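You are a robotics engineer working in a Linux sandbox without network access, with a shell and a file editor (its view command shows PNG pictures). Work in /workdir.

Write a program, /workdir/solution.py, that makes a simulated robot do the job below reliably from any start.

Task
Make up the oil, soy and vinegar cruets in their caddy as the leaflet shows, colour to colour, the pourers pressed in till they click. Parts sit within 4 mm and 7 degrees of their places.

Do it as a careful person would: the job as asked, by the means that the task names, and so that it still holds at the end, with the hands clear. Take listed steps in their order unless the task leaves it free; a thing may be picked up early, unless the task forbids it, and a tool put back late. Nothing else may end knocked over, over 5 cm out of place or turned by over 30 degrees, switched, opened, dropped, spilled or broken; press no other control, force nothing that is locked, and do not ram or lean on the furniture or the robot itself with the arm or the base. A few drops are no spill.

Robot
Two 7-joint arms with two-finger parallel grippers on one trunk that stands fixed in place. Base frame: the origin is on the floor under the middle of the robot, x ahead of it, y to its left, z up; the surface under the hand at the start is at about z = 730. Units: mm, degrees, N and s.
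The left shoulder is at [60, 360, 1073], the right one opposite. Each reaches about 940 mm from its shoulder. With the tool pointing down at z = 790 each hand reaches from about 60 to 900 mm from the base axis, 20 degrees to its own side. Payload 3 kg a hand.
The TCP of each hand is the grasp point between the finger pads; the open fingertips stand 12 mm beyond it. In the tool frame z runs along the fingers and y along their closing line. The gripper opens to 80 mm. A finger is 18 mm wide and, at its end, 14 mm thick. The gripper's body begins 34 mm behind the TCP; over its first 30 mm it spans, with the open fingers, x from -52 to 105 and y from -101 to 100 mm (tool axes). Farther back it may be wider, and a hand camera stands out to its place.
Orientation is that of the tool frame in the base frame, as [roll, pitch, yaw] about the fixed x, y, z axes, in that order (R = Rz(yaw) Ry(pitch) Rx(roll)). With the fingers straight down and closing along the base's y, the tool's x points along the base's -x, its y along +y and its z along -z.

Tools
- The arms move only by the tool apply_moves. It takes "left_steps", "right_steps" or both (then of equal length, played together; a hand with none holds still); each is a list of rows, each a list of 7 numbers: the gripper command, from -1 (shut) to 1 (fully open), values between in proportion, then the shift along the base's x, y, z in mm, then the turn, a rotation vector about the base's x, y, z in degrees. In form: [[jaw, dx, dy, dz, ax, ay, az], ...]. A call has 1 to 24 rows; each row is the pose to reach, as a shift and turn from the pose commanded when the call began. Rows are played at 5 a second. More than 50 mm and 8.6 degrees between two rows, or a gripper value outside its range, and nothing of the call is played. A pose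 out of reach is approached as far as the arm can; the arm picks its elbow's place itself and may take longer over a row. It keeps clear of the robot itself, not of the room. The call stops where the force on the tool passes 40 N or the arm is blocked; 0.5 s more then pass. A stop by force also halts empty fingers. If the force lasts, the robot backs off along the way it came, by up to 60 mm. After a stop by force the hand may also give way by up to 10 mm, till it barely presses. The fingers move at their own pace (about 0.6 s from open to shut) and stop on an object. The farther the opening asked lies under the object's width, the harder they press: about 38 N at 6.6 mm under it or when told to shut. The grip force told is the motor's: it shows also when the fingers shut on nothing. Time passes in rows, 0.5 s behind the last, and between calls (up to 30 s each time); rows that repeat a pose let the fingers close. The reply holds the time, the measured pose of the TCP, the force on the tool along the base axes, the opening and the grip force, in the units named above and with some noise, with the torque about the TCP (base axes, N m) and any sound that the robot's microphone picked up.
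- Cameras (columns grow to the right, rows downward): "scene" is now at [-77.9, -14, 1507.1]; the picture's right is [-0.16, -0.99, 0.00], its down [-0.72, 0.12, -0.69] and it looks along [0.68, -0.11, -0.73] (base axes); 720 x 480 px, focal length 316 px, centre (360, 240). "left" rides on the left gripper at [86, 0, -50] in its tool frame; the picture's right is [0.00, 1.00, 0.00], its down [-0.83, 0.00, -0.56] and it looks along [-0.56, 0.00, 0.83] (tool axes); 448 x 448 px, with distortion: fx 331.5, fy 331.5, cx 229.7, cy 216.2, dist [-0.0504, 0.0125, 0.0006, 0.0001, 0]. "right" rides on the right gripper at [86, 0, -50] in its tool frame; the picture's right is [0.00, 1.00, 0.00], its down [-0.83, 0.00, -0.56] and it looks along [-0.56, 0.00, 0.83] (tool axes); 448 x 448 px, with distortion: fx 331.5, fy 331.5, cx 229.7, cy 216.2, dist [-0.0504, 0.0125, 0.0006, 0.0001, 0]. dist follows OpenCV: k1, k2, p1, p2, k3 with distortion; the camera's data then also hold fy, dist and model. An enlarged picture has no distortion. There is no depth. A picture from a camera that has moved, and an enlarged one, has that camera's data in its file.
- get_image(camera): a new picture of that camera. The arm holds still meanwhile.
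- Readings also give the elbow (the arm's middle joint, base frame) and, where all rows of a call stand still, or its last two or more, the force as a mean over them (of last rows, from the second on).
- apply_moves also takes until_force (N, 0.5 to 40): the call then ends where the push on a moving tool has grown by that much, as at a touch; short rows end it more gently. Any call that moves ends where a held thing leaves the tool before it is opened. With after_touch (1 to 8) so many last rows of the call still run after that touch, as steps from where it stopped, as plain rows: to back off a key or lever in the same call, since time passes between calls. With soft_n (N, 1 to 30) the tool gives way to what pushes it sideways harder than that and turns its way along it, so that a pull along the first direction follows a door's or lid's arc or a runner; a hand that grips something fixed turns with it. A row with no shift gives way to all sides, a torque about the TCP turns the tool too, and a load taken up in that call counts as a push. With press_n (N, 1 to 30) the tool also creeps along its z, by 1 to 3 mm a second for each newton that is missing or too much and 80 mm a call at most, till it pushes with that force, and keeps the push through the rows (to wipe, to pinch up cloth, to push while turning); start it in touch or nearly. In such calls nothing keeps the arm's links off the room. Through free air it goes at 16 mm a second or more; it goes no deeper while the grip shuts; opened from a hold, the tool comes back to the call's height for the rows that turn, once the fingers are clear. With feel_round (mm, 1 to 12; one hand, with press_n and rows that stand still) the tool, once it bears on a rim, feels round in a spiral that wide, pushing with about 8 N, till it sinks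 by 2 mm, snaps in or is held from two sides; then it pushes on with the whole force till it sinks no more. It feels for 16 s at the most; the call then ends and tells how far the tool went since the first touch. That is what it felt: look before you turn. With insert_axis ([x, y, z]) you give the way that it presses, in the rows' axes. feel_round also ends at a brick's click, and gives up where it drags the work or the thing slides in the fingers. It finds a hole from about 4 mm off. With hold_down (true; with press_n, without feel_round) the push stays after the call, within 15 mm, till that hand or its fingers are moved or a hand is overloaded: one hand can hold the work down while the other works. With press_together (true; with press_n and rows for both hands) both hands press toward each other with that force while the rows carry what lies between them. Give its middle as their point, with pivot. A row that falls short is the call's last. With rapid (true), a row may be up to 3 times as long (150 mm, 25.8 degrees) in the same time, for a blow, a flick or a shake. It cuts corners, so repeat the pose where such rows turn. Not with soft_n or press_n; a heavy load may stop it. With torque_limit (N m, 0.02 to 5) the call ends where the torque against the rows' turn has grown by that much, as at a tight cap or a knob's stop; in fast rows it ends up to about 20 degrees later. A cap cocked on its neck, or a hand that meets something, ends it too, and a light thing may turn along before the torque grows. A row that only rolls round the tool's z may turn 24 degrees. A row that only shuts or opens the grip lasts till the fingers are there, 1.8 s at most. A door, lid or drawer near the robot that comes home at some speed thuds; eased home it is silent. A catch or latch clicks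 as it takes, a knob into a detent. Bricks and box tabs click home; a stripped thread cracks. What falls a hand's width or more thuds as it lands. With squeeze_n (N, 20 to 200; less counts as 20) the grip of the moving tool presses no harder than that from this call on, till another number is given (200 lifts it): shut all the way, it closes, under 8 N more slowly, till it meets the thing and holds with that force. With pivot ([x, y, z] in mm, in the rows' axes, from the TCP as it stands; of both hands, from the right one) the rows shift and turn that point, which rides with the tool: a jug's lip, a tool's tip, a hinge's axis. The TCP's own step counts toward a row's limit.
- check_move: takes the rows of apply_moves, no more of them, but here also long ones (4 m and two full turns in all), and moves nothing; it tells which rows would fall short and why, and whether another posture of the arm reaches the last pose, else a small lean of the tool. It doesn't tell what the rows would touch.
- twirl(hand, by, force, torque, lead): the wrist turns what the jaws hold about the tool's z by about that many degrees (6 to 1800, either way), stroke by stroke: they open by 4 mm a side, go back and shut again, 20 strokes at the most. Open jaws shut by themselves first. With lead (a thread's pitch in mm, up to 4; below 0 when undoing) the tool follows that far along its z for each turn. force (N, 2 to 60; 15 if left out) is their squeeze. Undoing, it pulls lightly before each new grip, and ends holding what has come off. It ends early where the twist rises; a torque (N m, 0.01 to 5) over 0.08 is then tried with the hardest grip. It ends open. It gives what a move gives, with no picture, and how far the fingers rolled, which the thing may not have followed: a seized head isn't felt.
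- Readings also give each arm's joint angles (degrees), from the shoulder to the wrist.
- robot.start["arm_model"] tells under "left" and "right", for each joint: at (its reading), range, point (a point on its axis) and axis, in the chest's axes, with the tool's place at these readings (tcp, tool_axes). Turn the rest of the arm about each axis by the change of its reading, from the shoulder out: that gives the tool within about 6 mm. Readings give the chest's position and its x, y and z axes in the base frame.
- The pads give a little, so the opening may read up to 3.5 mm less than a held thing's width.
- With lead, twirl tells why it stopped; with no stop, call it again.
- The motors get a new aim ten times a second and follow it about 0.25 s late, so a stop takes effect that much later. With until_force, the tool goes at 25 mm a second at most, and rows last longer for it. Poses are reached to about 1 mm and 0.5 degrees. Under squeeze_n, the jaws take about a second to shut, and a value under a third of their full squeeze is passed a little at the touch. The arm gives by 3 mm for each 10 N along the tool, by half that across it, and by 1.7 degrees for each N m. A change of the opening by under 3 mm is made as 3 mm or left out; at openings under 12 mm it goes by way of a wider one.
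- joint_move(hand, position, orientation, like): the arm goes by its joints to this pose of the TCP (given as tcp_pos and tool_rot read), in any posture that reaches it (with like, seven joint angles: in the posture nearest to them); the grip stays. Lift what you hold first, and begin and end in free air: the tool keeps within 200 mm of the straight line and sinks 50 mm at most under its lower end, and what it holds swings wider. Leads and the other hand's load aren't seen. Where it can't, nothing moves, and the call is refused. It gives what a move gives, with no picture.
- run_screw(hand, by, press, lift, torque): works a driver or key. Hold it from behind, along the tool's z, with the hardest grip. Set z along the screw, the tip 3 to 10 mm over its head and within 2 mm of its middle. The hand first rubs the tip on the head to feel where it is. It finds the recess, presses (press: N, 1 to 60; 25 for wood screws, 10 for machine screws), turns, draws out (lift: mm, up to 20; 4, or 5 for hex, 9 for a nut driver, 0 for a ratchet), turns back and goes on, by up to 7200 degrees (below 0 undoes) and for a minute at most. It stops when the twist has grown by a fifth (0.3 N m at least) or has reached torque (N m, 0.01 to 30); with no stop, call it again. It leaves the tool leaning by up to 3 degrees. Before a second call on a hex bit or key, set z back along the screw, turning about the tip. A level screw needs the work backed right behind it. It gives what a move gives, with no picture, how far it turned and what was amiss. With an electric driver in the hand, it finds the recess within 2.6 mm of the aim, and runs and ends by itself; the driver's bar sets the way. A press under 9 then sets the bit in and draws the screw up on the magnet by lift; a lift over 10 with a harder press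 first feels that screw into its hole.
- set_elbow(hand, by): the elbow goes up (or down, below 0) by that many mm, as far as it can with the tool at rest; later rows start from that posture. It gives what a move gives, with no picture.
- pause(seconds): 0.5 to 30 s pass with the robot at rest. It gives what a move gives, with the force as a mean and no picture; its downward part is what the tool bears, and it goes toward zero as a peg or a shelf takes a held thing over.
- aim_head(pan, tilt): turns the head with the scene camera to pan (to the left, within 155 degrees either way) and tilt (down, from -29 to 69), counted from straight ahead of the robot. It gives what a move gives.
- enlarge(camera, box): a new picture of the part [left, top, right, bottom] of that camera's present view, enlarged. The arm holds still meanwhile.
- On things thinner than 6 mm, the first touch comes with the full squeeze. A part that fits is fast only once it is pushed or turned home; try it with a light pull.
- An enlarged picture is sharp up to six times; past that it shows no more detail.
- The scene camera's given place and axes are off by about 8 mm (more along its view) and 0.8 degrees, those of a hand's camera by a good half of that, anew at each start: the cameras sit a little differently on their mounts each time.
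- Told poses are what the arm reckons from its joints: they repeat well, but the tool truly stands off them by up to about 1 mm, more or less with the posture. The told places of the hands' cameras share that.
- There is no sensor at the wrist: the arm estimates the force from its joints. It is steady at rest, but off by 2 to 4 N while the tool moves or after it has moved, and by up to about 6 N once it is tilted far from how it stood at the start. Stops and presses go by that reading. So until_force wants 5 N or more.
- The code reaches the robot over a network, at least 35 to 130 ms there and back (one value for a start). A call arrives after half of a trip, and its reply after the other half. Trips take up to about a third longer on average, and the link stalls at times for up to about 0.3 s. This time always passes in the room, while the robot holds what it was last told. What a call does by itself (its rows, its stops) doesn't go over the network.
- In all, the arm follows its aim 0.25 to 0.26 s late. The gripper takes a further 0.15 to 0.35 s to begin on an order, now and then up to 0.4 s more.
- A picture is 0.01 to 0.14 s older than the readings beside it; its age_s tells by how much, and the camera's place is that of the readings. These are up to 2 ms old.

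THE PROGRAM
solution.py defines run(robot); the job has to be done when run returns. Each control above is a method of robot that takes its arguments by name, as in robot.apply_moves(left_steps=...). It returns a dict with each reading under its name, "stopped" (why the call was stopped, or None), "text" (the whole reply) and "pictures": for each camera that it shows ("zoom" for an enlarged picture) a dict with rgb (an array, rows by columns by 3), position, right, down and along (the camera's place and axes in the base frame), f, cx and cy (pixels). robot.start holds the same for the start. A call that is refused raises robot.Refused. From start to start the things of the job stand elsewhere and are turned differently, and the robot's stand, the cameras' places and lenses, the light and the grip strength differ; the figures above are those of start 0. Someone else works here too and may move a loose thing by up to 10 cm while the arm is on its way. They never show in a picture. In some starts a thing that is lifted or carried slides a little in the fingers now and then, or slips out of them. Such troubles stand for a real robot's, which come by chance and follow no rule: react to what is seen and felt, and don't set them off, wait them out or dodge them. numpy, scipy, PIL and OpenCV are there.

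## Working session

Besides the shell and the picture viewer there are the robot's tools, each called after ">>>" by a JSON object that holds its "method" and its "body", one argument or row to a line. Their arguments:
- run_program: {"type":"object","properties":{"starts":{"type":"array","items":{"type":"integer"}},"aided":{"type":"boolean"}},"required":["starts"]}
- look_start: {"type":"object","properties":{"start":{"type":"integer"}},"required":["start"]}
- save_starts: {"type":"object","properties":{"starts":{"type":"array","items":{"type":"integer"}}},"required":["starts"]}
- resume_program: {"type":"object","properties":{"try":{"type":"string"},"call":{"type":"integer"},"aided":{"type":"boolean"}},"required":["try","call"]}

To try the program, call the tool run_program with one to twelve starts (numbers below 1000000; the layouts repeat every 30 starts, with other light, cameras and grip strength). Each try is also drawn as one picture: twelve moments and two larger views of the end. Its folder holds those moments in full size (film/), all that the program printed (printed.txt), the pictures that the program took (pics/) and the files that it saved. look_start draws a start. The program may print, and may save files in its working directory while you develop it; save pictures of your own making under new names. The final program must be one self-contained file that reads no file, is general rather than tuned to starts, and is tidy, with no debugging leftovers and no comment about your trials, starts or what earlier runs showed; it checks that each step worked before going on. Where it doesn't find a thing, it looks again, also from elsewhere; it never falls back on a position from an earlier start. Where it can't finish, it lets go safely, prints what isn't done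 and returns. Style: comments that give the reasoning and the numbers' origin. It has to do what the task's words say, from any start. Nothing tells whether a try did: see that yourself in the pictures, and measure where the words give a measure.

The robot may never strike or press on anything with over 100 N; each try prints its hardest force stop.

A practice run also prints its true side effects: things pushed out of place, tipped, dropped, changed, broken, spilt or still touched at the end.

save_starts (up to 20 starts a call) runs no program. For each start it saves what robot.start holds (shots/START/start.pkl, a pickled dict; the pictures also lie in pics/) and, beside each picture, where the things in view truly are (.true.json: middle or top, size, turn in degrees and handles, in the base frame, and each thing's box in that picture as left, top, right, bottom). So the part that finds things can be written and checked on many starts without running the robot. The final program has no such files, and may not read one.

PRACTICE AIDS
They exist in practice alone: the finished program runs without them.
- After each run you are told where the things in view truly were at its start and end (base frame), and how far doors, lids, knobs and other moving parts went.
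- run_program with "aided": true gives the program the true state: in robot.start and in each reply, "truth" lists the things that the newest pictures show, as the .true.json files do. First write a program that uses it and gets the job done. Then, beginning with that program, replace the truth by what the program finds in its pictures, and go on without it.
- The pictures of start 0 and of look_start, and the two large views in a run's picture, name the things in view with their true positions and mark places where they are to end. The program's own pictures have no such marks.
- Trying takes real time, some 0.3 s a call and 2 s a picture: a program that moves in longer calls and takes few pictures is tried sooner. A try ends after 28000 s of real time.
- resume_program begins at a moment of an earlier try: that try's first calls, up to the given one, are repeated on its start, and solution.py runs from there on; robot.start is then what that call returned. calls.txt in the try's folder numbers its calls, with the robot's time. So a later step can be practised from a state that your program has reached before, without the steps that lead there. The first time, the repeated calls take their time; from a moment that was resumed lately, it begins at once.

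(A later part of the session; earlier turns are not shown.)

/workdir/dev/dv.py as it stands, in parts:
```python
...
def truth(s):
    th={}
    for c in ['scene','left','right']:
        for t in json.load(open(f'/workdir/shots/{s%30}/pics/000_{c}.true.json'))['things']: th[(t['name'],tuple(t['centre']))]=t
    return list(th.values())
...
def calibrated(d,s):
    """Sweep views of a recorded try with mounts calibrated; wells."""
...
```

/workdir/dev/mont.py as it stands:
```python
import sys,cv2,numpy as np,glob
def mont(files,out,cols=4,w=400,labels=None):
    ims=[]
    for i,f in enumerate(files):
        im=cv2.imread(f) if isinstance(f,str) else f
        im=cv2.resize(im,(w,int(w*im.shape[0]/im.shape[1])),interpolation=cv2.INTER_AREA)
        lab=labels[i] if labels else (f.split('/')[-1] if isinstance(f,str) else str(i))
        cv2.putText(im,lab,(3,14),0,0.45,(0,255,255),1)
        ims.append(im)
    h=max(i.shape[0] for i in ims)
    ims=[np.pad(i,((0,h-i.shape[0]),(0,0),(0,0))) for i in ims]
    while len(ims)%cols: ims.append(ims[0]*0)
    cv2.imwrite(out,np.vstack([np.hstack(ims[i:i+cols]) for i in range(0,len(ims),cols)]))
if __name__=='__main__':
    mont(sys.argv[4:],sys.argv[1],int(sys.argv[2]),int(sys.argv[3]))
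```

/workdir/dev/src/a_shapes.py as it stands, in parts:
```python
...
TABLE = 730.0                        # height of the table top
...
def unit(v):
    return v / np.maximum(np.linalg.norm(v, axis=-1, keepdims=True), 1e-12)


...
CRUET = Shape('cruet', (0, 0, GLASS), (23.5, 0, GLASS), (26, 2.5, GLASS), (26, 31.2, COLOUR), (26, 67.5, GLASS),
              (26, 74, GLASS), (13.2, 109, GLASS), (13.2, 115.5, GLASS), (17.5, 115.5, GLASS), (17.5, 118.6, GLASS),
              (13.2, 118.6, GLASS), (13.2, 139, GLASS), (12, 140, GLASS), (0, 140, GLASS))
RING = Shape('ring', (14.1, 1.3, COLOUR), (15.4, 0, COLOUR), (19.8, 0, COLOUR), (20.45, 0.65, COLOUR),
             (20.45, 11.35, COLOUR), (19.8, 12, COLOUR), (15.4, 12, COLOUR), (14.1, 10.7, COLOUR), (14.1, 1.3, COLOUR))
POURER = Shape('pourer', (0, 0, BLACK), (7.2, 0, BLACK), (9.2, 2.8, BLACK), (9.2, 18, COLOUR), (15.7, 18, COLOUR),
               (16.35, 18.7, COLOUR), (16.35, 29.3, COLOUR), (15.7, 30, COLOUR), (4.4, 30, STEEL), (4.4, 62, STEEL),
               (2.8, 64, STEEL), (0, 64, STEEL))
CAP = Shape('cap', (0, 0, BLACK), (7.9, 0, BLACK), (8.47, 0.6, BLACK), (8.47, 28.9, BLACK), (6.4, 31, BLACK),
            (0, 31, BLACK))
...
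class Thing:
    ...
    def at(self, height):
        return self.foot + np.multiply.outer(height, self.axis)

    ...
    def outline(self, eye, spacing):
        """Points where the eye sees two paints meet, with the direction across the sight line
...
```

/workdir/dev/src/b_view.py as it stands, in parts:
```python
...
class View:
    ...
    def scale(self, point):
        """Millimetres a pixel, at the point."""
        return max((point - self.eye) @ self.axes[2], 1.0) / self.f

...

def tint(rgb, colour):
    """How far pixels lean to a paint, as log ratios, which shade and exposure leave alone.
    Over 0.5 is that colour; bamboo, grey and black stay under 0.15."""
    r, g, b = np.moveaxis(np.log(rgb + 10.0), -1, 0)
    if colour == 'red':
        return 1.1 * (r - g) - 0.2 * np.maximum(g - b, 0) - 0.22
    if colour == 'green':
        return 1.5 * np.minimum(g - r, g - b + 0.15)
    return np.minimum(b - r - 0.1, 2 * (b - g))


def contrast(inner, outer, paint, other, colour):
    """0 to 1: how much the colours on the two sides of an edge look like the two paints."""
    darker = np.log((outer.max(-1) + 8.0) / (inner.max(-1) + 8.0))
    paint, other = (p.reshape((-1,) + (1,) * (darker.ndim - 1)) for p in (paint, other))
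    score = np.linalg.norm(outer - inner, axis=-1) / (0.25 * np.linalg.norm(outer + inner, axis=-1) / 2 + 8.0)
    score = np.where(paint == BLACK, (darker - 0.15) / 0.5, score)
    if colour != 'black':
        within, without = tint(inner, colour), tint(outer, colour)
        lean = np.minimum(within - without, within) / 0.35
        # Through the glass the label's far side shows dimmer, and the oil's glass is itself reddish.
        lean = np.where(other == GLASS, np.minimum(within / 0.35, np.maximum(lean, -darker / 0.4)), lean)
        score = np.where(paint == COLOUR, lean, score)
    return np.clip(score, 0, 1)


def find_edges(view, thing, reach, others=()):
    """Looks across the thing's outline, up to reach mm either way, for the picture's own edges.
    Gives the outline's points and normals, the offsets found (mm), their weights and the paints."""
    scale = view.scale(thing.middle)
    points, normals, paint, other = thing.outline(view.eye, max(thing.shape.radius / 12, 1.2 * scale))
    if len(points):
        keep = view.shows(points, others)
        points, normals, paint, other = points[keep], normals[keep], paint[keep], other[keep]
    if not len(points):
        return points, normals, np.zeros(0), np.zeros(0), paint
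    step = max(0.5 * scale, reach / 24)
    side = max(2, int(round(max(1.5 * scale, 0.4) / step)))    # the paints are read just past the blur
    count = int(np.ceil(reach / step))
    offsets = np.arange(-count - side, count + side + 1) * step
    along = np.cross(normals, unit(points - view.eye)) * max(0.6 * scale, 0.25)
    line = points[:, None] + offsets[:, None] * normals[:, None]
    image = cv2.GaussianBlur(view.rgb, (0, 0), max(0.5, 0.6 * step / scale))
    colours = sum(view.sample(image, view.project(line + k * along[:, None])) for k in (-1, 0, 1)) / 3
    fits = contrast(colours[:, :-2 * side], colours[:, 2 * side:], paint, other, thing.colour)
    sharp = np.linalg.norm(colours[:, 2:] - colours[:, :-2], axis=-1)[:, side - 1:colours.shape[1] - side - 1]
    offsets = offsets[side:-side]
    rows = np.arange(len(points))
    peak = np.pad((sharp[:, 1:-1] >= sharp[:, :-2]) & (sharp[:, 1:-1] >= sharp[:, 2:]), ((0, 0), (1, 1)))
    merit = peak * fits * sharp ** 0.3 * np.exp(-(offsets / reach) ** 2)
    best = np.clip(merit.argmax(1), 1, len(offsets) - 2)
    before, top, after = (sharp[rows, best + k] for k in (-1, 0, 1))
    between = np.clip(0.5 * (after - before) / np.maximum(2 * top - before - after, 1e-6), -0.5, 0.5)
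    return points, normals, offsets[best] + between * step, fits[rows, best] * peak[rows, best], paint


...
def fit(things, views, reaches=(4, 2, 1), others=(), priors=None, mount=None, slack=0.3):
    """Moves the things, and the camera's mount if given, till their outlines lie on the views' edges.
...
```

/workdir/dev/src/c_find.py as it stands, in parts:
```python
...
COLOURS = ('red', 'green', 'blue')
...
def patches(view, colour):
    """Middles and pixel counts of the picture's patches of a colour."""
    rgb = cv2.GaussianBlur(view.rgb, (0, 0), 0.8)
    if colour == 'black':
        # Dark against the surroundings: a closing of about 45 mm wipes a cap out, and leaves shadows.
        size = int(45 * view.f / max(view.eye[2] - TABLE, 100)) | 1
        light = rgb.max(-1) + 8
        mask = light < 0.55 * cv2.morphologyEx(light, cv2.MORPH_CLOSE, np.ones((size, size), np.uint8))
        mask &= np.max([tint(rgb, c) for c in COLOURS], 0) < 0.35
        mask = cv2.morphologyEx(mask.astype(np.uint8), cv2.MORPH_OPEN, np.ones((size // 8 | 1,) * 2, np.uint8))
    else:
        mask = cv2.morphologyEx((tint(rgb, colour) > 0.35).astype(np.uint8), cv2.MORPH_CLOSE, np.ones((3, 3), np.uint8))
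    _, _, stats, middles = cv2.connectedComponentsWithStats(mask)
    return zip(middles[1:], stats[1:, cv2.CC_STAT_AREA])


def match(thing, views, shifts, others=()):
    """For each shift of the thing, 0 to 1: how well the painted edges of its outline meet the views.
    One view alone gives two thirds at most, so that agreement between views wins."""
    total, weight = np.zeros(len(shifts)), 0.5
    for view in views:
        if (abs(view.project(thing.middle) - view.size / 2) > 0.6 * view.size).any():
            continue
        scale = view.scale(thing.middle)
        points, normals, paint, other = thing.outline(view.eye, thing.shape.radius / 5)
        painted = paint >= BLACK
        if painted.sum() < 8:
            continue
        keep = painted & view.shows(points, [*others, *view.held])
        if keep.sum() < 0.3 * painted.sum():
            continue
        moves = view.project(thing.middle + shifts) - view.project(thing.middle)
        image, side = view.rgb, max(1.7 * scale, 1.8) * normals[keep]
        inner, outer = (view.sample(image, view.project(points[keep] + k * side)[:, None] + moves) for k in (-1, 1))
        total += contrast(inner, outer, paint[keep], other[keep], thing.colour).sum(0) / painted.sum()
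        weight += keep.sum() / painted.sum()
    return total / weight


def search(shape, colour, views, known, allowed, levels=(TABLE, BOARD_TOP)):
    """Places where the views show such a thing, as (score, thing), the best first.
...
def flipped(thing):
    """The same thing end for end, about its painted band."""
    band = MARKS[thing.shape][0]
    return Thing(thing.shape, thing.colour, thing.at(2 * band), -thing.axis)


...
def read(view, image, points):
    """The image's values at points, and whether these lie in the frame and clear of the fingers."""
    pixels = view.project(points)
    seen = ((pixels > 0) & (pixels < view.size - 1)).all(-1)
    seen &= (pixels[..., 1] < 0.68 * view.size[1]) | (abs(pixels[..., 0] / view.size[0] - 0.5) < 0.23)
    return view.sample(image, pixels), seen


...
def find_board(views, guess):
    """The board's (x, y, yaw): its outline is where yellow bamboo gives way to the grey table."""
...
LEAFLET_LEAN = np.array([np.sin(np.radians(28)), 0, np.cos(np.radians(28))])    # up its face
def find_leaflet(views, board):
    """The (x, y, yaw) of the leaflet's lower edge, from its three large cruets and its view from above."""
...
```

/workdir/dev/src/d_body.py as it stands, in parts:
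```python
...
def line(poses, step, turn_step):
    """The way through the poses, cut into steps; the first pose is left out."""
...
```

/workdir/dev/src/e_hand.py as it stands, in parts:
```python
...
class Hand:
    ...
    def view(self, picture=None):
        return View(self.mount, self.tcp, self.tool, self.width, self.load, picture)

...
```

```bash
cd /workdir && python3 - <<'EOF'
p='/workdir/dev/src/b_view.py'; s=open(p).read()
a=s.index('def tint('); b=s.index('def contrast(')
s=s[:a]+'''def tint(rgb, colour):
    """How far pixels lean to a paint, from log ratios, which shade and exposure leave alone.
    The kit's paints come to about 0.8; bamboo, grey and black to 0 or less, the amber glass to 0.15."""
    r, g, b = np.moveaxis(np.log(rgb + 10.0), -1, 0)
    if colour == 'red':
        return 1.2 * (r - g - 0.35)
    if colour == 'green':
        return 1.4 * np.minimum(g - r, g - b + 0.2)
    return 1.5 * (b - g)


'''+s[b:]
open(p,'w').write(s)
p='/workdir/dev/src/c_find.py'; s=open(p).read()
s=s.replace("""        scale = view.scale(thing.middle)
        points, normals, paint, other = thing.outline(view.eye, thing.shape.radius / 5)""","""        if thing.shape is CRUET and abs(unit(thing.middle - view.eye) @ thing.axis) > 0.9:
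            continue    # seen end on, the label mirrors its surroundings and shows no colour
        points, normals, paint, other = thing.outline(view.eye, thing.shape.radius / 5)""")
s=s.replace("""        image, side = view.rgb, max(1.7 * scale, 1.8) * normals[keep]""","""        image = view.rgb
        side = max(1.7 * view.scale(thing.middle), 3.0 if thing.shape is CRUET else 1.8) * normals[keep]""")
s=s.replace("(tint(rgb, colour) > 0.35)","(tint(rgb, colour) > 0.3)")
open(p,'w').write(s)
EOF
cat > dev/t_find.py <<'EOF'
exec(open('/workdir/dev/dv.py').read())
NAMES={'oil cruet':CRUET,'soy cruet':CRUET,'vinegar cruet':CRUET,'drip ring':RING,'pourer':POURER,'dust cap':CAP}
for s in map(int,sys.argv[1:]):
    t0=time.time()
    V,W=calibrated(f'runs/007_start{s}' if s<12 else f'runs/011_start{s}',s); tr=truth(s)
    mid=W[1].at(40); b=find_board(V,[mid[0],mid[1],0]); l=find_leaflet(V,b); print(s,'board',b-[*mid[:2],0],'leaflet',l-b,[np.array(t['centre'][:2])-b[:2]-[96.5,0] for t in tr if t['name'][:4]=='crue'])
    def allowed(p): return abs(p[0]-b[0])<330 and abs(p[1]-b[1])<600 and not(p[0]>l[0]+5 and abs(p[1]-l[1])<215)
    known=list(W)
    for shape,cols in ((RING,COLOURS),(POURER,COLOURS),(CRUET,COLOURS),(CAP,['black'])):
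        for c in cols:
            r=search(shape,c,V,known,allowed); n=3 if shape is CAP else 1
            for sc,t in r[:n]:
                sh=fit([t],V,(4,2),others=known)[0]
                if shape is CRUET and t.tilt>45:
                    f=flipped(t); s2=fit([f],V,(4,2),others=known)[0]; print('[flip %.2f %.2f]'%(sh,s2),end='')
                    if s2>sh: t,sh=f,s2
                known.append(t)
                e=min(np.linalg.norm(t.middle-x['centre']) for x in tr if NAMES.get(x['name']) is shape)
                print(' %s%s %.2f/%.2f e%.0f t%.0f'%(shape.name[:2],c[0],sc,sh,e,t.tilt),'!!' if e>4 else '',end='')
            print('(%s)'%','.join('%.2f'%a for a,_ in r[n:n+1]),end=';')
    print(' %.1fs'%(time.time()-t0))
EOF
export OMP_NUM_THREADS=1 OPENBLAS_NUM_THREADS=1; python3 dev/t_find.py 0 3 5 6 9 26 > /tmp/a.txt & python3 dev/t_find.py 2 4 7 8 10 11 > /tmp/b.txt; wait; cat /tmp/a.txt /tmp/b.txt
```

```text
0 board [19.  -1.5  0. ] leaflet [ 188. -296.   -4.] []
 rir 0.91/0.93 e0 t1 (0.42); rig 0.89/0.94 e1 t1 (0.34); rib 0.91/0.93 e1 t0 (0.34); por 0.87/0.86 e1 t90 (0.66); pog 0.82/0.85 e1 t90 (0.46); pob 0.78/0.83 e1 t88 (0.51); crr 0.62/0.73 e1 t0 (0.31); crg 0.60/0.49 e1 t1 (0.31); crb 0.70/0.62 e1 t0 (0.30); cab 0.90/0.97 e1 t3  cab 0.87/0.96 e1 t3  cab 0.86/1.00 e1 t5 (0.56); 27.0s
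3 board [18.5 -0.5  0.1] leaflet [ 190.   -297.63   -5.  ] [array([ 175.02, -299.52])]
 rir 0.86/0.91 e0 t0 (0.37); rig 0.89/0.99 e1 t1 (0.33); rib 0.88/0.94 e1 t29 (0.41); por 0.86/0.91 e1 t91 (0.51); pog 0.79/0.80 e0 t91 (0.40); pob 0.87/0.88 e1 t89 (0.51); crr 0.64/0.65 e1 t0 (0.34); crg 0.49/0.48 e1 t1 (0.35); crb 0.59/0.57 e0 t0 (0.37); cab 0.92/1.00 e1 t1  cab 0.91/1.00 e1 t1  cab 0.80/0.79 e1 t0 (0.57); 25.4s
5 board [18.5  1.   0. ] leaflet [ 186. -300.   -3.] []
 rir 0.91/0.98 e0 t1 (0.43); rig 0.91/0.98 e0 t0 (0.36); rib 0.89/0.94 e1 t26 (0.27); por 0.84/0.86 e0 t92 (0.46); pog 0.80/0.82 e1 t89 (0.48); pob 0.82/0.83 e1 t90 (0.47); crr 0.69/0.80 e1 t0 (0.23); crg 0.58/0.58 e0 t1 (0.33); crb 0.56/0.54 e0 t0 (0.28); cab 0.91/1.00 e1 t1  cab 0.88/0.96 e0 t2  cab 0.78/0.87 e0 t0 (0.60); 27.0s
6 board [17.5 -1.   0. ] leaflet [ 190. -298.   -4.] [array([ 176.01, -298.99])]
 rir 0.89/0.98 e0 t1 (0.53); rig 0.91/0.99 e0 t0 (0.44); rib 0.91/0.97 e0 t1 (0.38); por 0.83/0.87 e1 t89 (0.47); pog 0.87/0.90 e2 t89 (0.47); pob 0.87/0.86 e1 t89 (0.49); crr 0.73/0.75 e1 t1 (0.24);[flip 0.63 0.57] crg 0.70/0.63 e1 t90 (0.29); crb 0.67/0.64 e0 t1 (0.31); cab 0.90/0.98 e1 t1  cab 0.87/0.94 e1 t1  cab 0.75/0.82 e1 t0 (0.59); 24.0s
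9 board [18.5  0.5  0. ] leaflet [ 188. -298.   -5.] []
 rir 0.91/0.96 e0 t1 (0.46); rig 0.82/0.96 e1 t4 (0.28); rib 0.89/0.95 e0 t1 (0.39); por 0.80/0.84 e1 t89 (0.54); pog 0.77/0.73 e1 t88 (0.42); pob 0.68/0.84 e1 t64 (0.49); crr 0.72/0.80 e1 t1 (0.36); crg 0.53/0.51 e0 t0 (0.30);[flip 0.62 0.82] crb 0.78/0.82 e1 t90 (0.36); cab 0.91/1.00 e1 t3  cab 0.89/0.99 e1 t2  cab 0.67/0.72 e1 t1 (0.62); 22.8s
26 board [18.   0.5 -0.1] leaflet [ 190.   -298.37   -4.  ] []
 rir 0.86/0.93 e1 t1 (0.52); rig 0.89/0.99 e1 t0 (0.34); rib 0.90/0.99 e1 t1 (0.27); por 0.83/0.82 e3 t89 (0.48); pog 0.79/0.79 e1 t90 (0.47); pob 0.80/0.86 e2 t89 (0.48); crr 0.67/0.66 e2 t0 (0.32); crg 0.50/0.47 e2 t1 (0.32); crb 0.53/0.57 e1 t1 (0.33); cab 0.90/0.95 e2 t2  cab 0.85/0.95 e4 t6  cab 0.85/0.99 e2 t3 (0.55); 27.9s
2 board [18.5 -1.  -0.1] leaflet [ 202.   -334.37   -6.  ] []
 rir 0.91/0.97 e0 t1 (0.36); rig 0.89/0.98 e0 t0 (0.30); rib 0.90/0.95 e1 t25 (0.33); por 0.82/0.83 e1 t64 (0.54); pog 0.75/0.77 e1 t89 (0.45); pob 0.82/0.88 e1 t88 (0.47); crr 0.59/0.63 e1 t0 (0.37); crg 0.49/0.45 e2 t0 (0.27); crb 0.65/0.62 e1 t1 (0.36); cab 0.91/1.00 e0 t1  cab 0.87/0.98 e1 t1  cab 0.86/0.93 e1 t1 (0.60); 24.7s
4 board [16.  -0.5  0. ] leaflet [ 196. -278.   -6.] []
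 rir 0.87/0.92 e0 t29 (0.48); rig 0.86/0.98 e1 t1 (0.32); rib 0.88/0.96 e1 t1 (0.32); por 0.72/0.72 e2 t88 (0.51); pog 0.78/0.83 e1 t89 (0.50); pob 0.80/0.82 e1 t89 (0.45); crr 0.50/0.57 e2 t1 (0.30); crg 0.58/0.52 e0 t0 (0.32); crb 0.65/0.60 e1 t0 (0.31); cab 0.89/1.00 e2 t2  cab 0.85/1.00 e2 t3  cab 0.81/0.84 e4 t7 (0.57); 22.1s
7 board [18.   0.  -0.1] leaflet [ 194.   -278.37   -6.  ] []
 rir 0.90/0.97 e0 t1 (0.43); rig 0.90/0.97 e1 t31 (0.35); rib 0.89/0.96 e0 t2 (0.38); por 0.86/0.88 e0 t89 (0.51); pog 0.79/0.83 e0 t89 (0.48); pob 0.80/0.83 e1 t89 (0.47); crr 0.57/0.60 e2 t1 (0.32); crg 0.63/0.61 e0 t0 (0.35); crb 0.70/0.69 e0 t0 (0.30); cab 0.91/1.00 e0 t0  cab 0.90/1.00 e1 t0  cab 0.83/0.96 e0 t0 (0.60); 27.7s
8 board [16.5 -1.5 -0.4] leaflet [ 189.99 -299.47   -2.  ] []
 rir 0.92/0.97 e0 t1 (0.46); rig 0.89/0.97 e1 t1 (0.34); rib 0.90/0.97 e1 t1 (0.33); por 0.75/0.74 e2 t87 (0.54); pog 0.76/0.75 e1 t89 (0.49); pob 0.75/0.77 e2 t87 (0.49); crr 0.70/0.79 e2 t0 (0.30); crg 0.55/0.58 e1 t0 (0.32); crb 0.72/0.66 e1 t0 (0.34); cab 0.90/0.99 e1 t3  cab 0.89/1.00 e1 t1  cab 0.68/0.69 e2 t84 (0.57); 26.0s
10 board [17.5 -2.  -0.1] leaflet [ 188.   -298.37   -3.  ] []
 rir 0.91/0.96 e0 t1 (0.39); rig 0.87/0.98 e1 t1 (0.38); rib 0.89/0.95 e1 t1 (0.39); por 0.75/0.75 e2 t91 (0.50); pog 0.73/0.70 e1 t90 (0.45); pob 0.81/0.82 e2 t89 (0.49); crr 0.63/0.69 e2 t1 (0.33); crg 0.48/0.47 e0 t1 (0.35); crb 0.60/0.62 e0 t0 (0.38); cab 0.90/1.00 e2 t3  cab 0.90/1.00 e1 t4  cab 0.89/0.99 e2 t3 (0.58); 27.0s
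11 board [17.5 -0.5  0.1] leaflet [ 198.   -309.63   -4.  ] []
 rir 0.89/0.95 e0 t1 (0.58); rig 0.84/0.97 e0 t1 (0.37); rib 0.87/0.96 e0 t2 (0.36); por 0.85/0.87 e1 t89 (0.54); pog 0.68/0.73 e1 t88 (0.43); pob 0.73/0.77 e1 t89 (0.42);[flip 0.61 0.52] crr 0.62/0.61 e4 t91 !!(0.34); crg 0.54/0.55 e3 t1 (0.24);[flip 0.61 0.75] crb 0.75/0.75 e2 t90 (0.29); cab 0.90/0.98 e1 t1  cab 0.89/0.97 e0 t1  cab 0.79/0.90 e1 t2 (0.56); 27.4s
```

```bash
cd /workdir && cat > /tmp/t.py <<'EOF'
exec(open('/workdir/dev/dv.py').read())
ims=[]
for s,c in((3,(943,-420)),(6,(993,-370))):
    V,W=calibrated(f'runs/007_start{s}',s)
    print([t for t in truth(s) if t['name'][:4]=='crue'])
    o=np.array([c[0]-96.5,c[1],TABLE]); uu,vv=np.meshgrid(np.arange(-230,230.),np.arange(200,-30.,-1))
    P=o+uu[...,None]*[0,-1,0]+vv[...,None]*LEAFLET_LEAN
    best=sorted(V,key=lambda v:-read(v,v.rgb,P)[1].sum())[:3]
    for v in best:
        im=np.clip(read(v,v.rgb,P)[0],0,255).astype(np.uint8)[:,:,::-1].copy()
        for c in COLOURS:
            m=(tint(im[:,:,::-1].astype(float),c)>0.25).astype(np.uint8); n,l,st,ce=cv2.connectedComponentsWithStats(m)
            print(c,[(int(x-230),int(200-y),int(a)) for (x,y),a in zip(ce[1:],st[1:,4]) if a>100 and 200-y<130],end=' ')
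        print(v.eye)
        cv2.line(im,(0,200),(460,200),(0,255,255),1); ims.append(im)
mont(ims,'/tmp/m.png',3,400)
EOF
python3 /tmp/t.py
```

```text
[{'name': 'cruet leaflet', 'centre': [943.0, -420.0, 863.0], 'size': [420.0, 193.0, 265.0], 'yaw': -90.0, 'tilt': 0, 'foot_top_z': [730.0, 995.0], 'box': [-7, 247, 313, 453]}]
red [(-64, 83, 928), (81, 68, 314), (-63, 45, 135)] green [(-24, 78, 927), (125, 68, 370), (-23, 40, 124)] blue [(15, 72, 941), (15, 34, 134)] [ 360.84 -365.88 1136.37]
red [(-63, 78, 714), (81, 68, 317), (-63, 45, 138)] green [(-24, 77, 944), (125, 68, 397), (-23, 39, 129)] blue [(15, 72, 972), (171, 68, 371), (15, 34, 157)] [ 360.98 -605.4  1136.06]
red [(-64, 84, 959), (80, 69, 246), (-63, 45, 142)] green [(-24, 78, 1044), (-23, 40, 155)] blue [(15, 73, 1036), (16, 34, 168)] [ 582.82 -365.11 1134.61]
[{'name': 'cruet leaflet', 'centre': [993.0, -370.0, 863.0], 'size': [420.0, 193.0, 265.0], 'yaw': -90.0, 'tilt': 0, 'foot_top_z': [730.0, 995.0], 'box': [-7, 303, 294, 453]}]
red [(-64, 83, 941), (81, 68, 346), (-63, 45, 140)] green [(-24, 77, 816), (125, 68, 320), (178, -23, 313)] blue [(15, 73, 928), (171, 68, 353), (16, 34, 155)] [ 361.53 -362.73 1134.07]
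red [(-64, 84, 942), (-62, 45, 128)] green [(127, 69, 322), (-30, 65, 152), (214, -22, 406)] blue [(196, 69, 1252)] [ 360.53 -123.53 1133.67]
red [(81, 68, 365)] green [(-24, 77, 804), (125, 68, 317), (149, -23, 381)] blue [(15, 72, 928), (170, 68, 343), (15, 34, 142)] [ 360.83 -603.83 1133.57]
```

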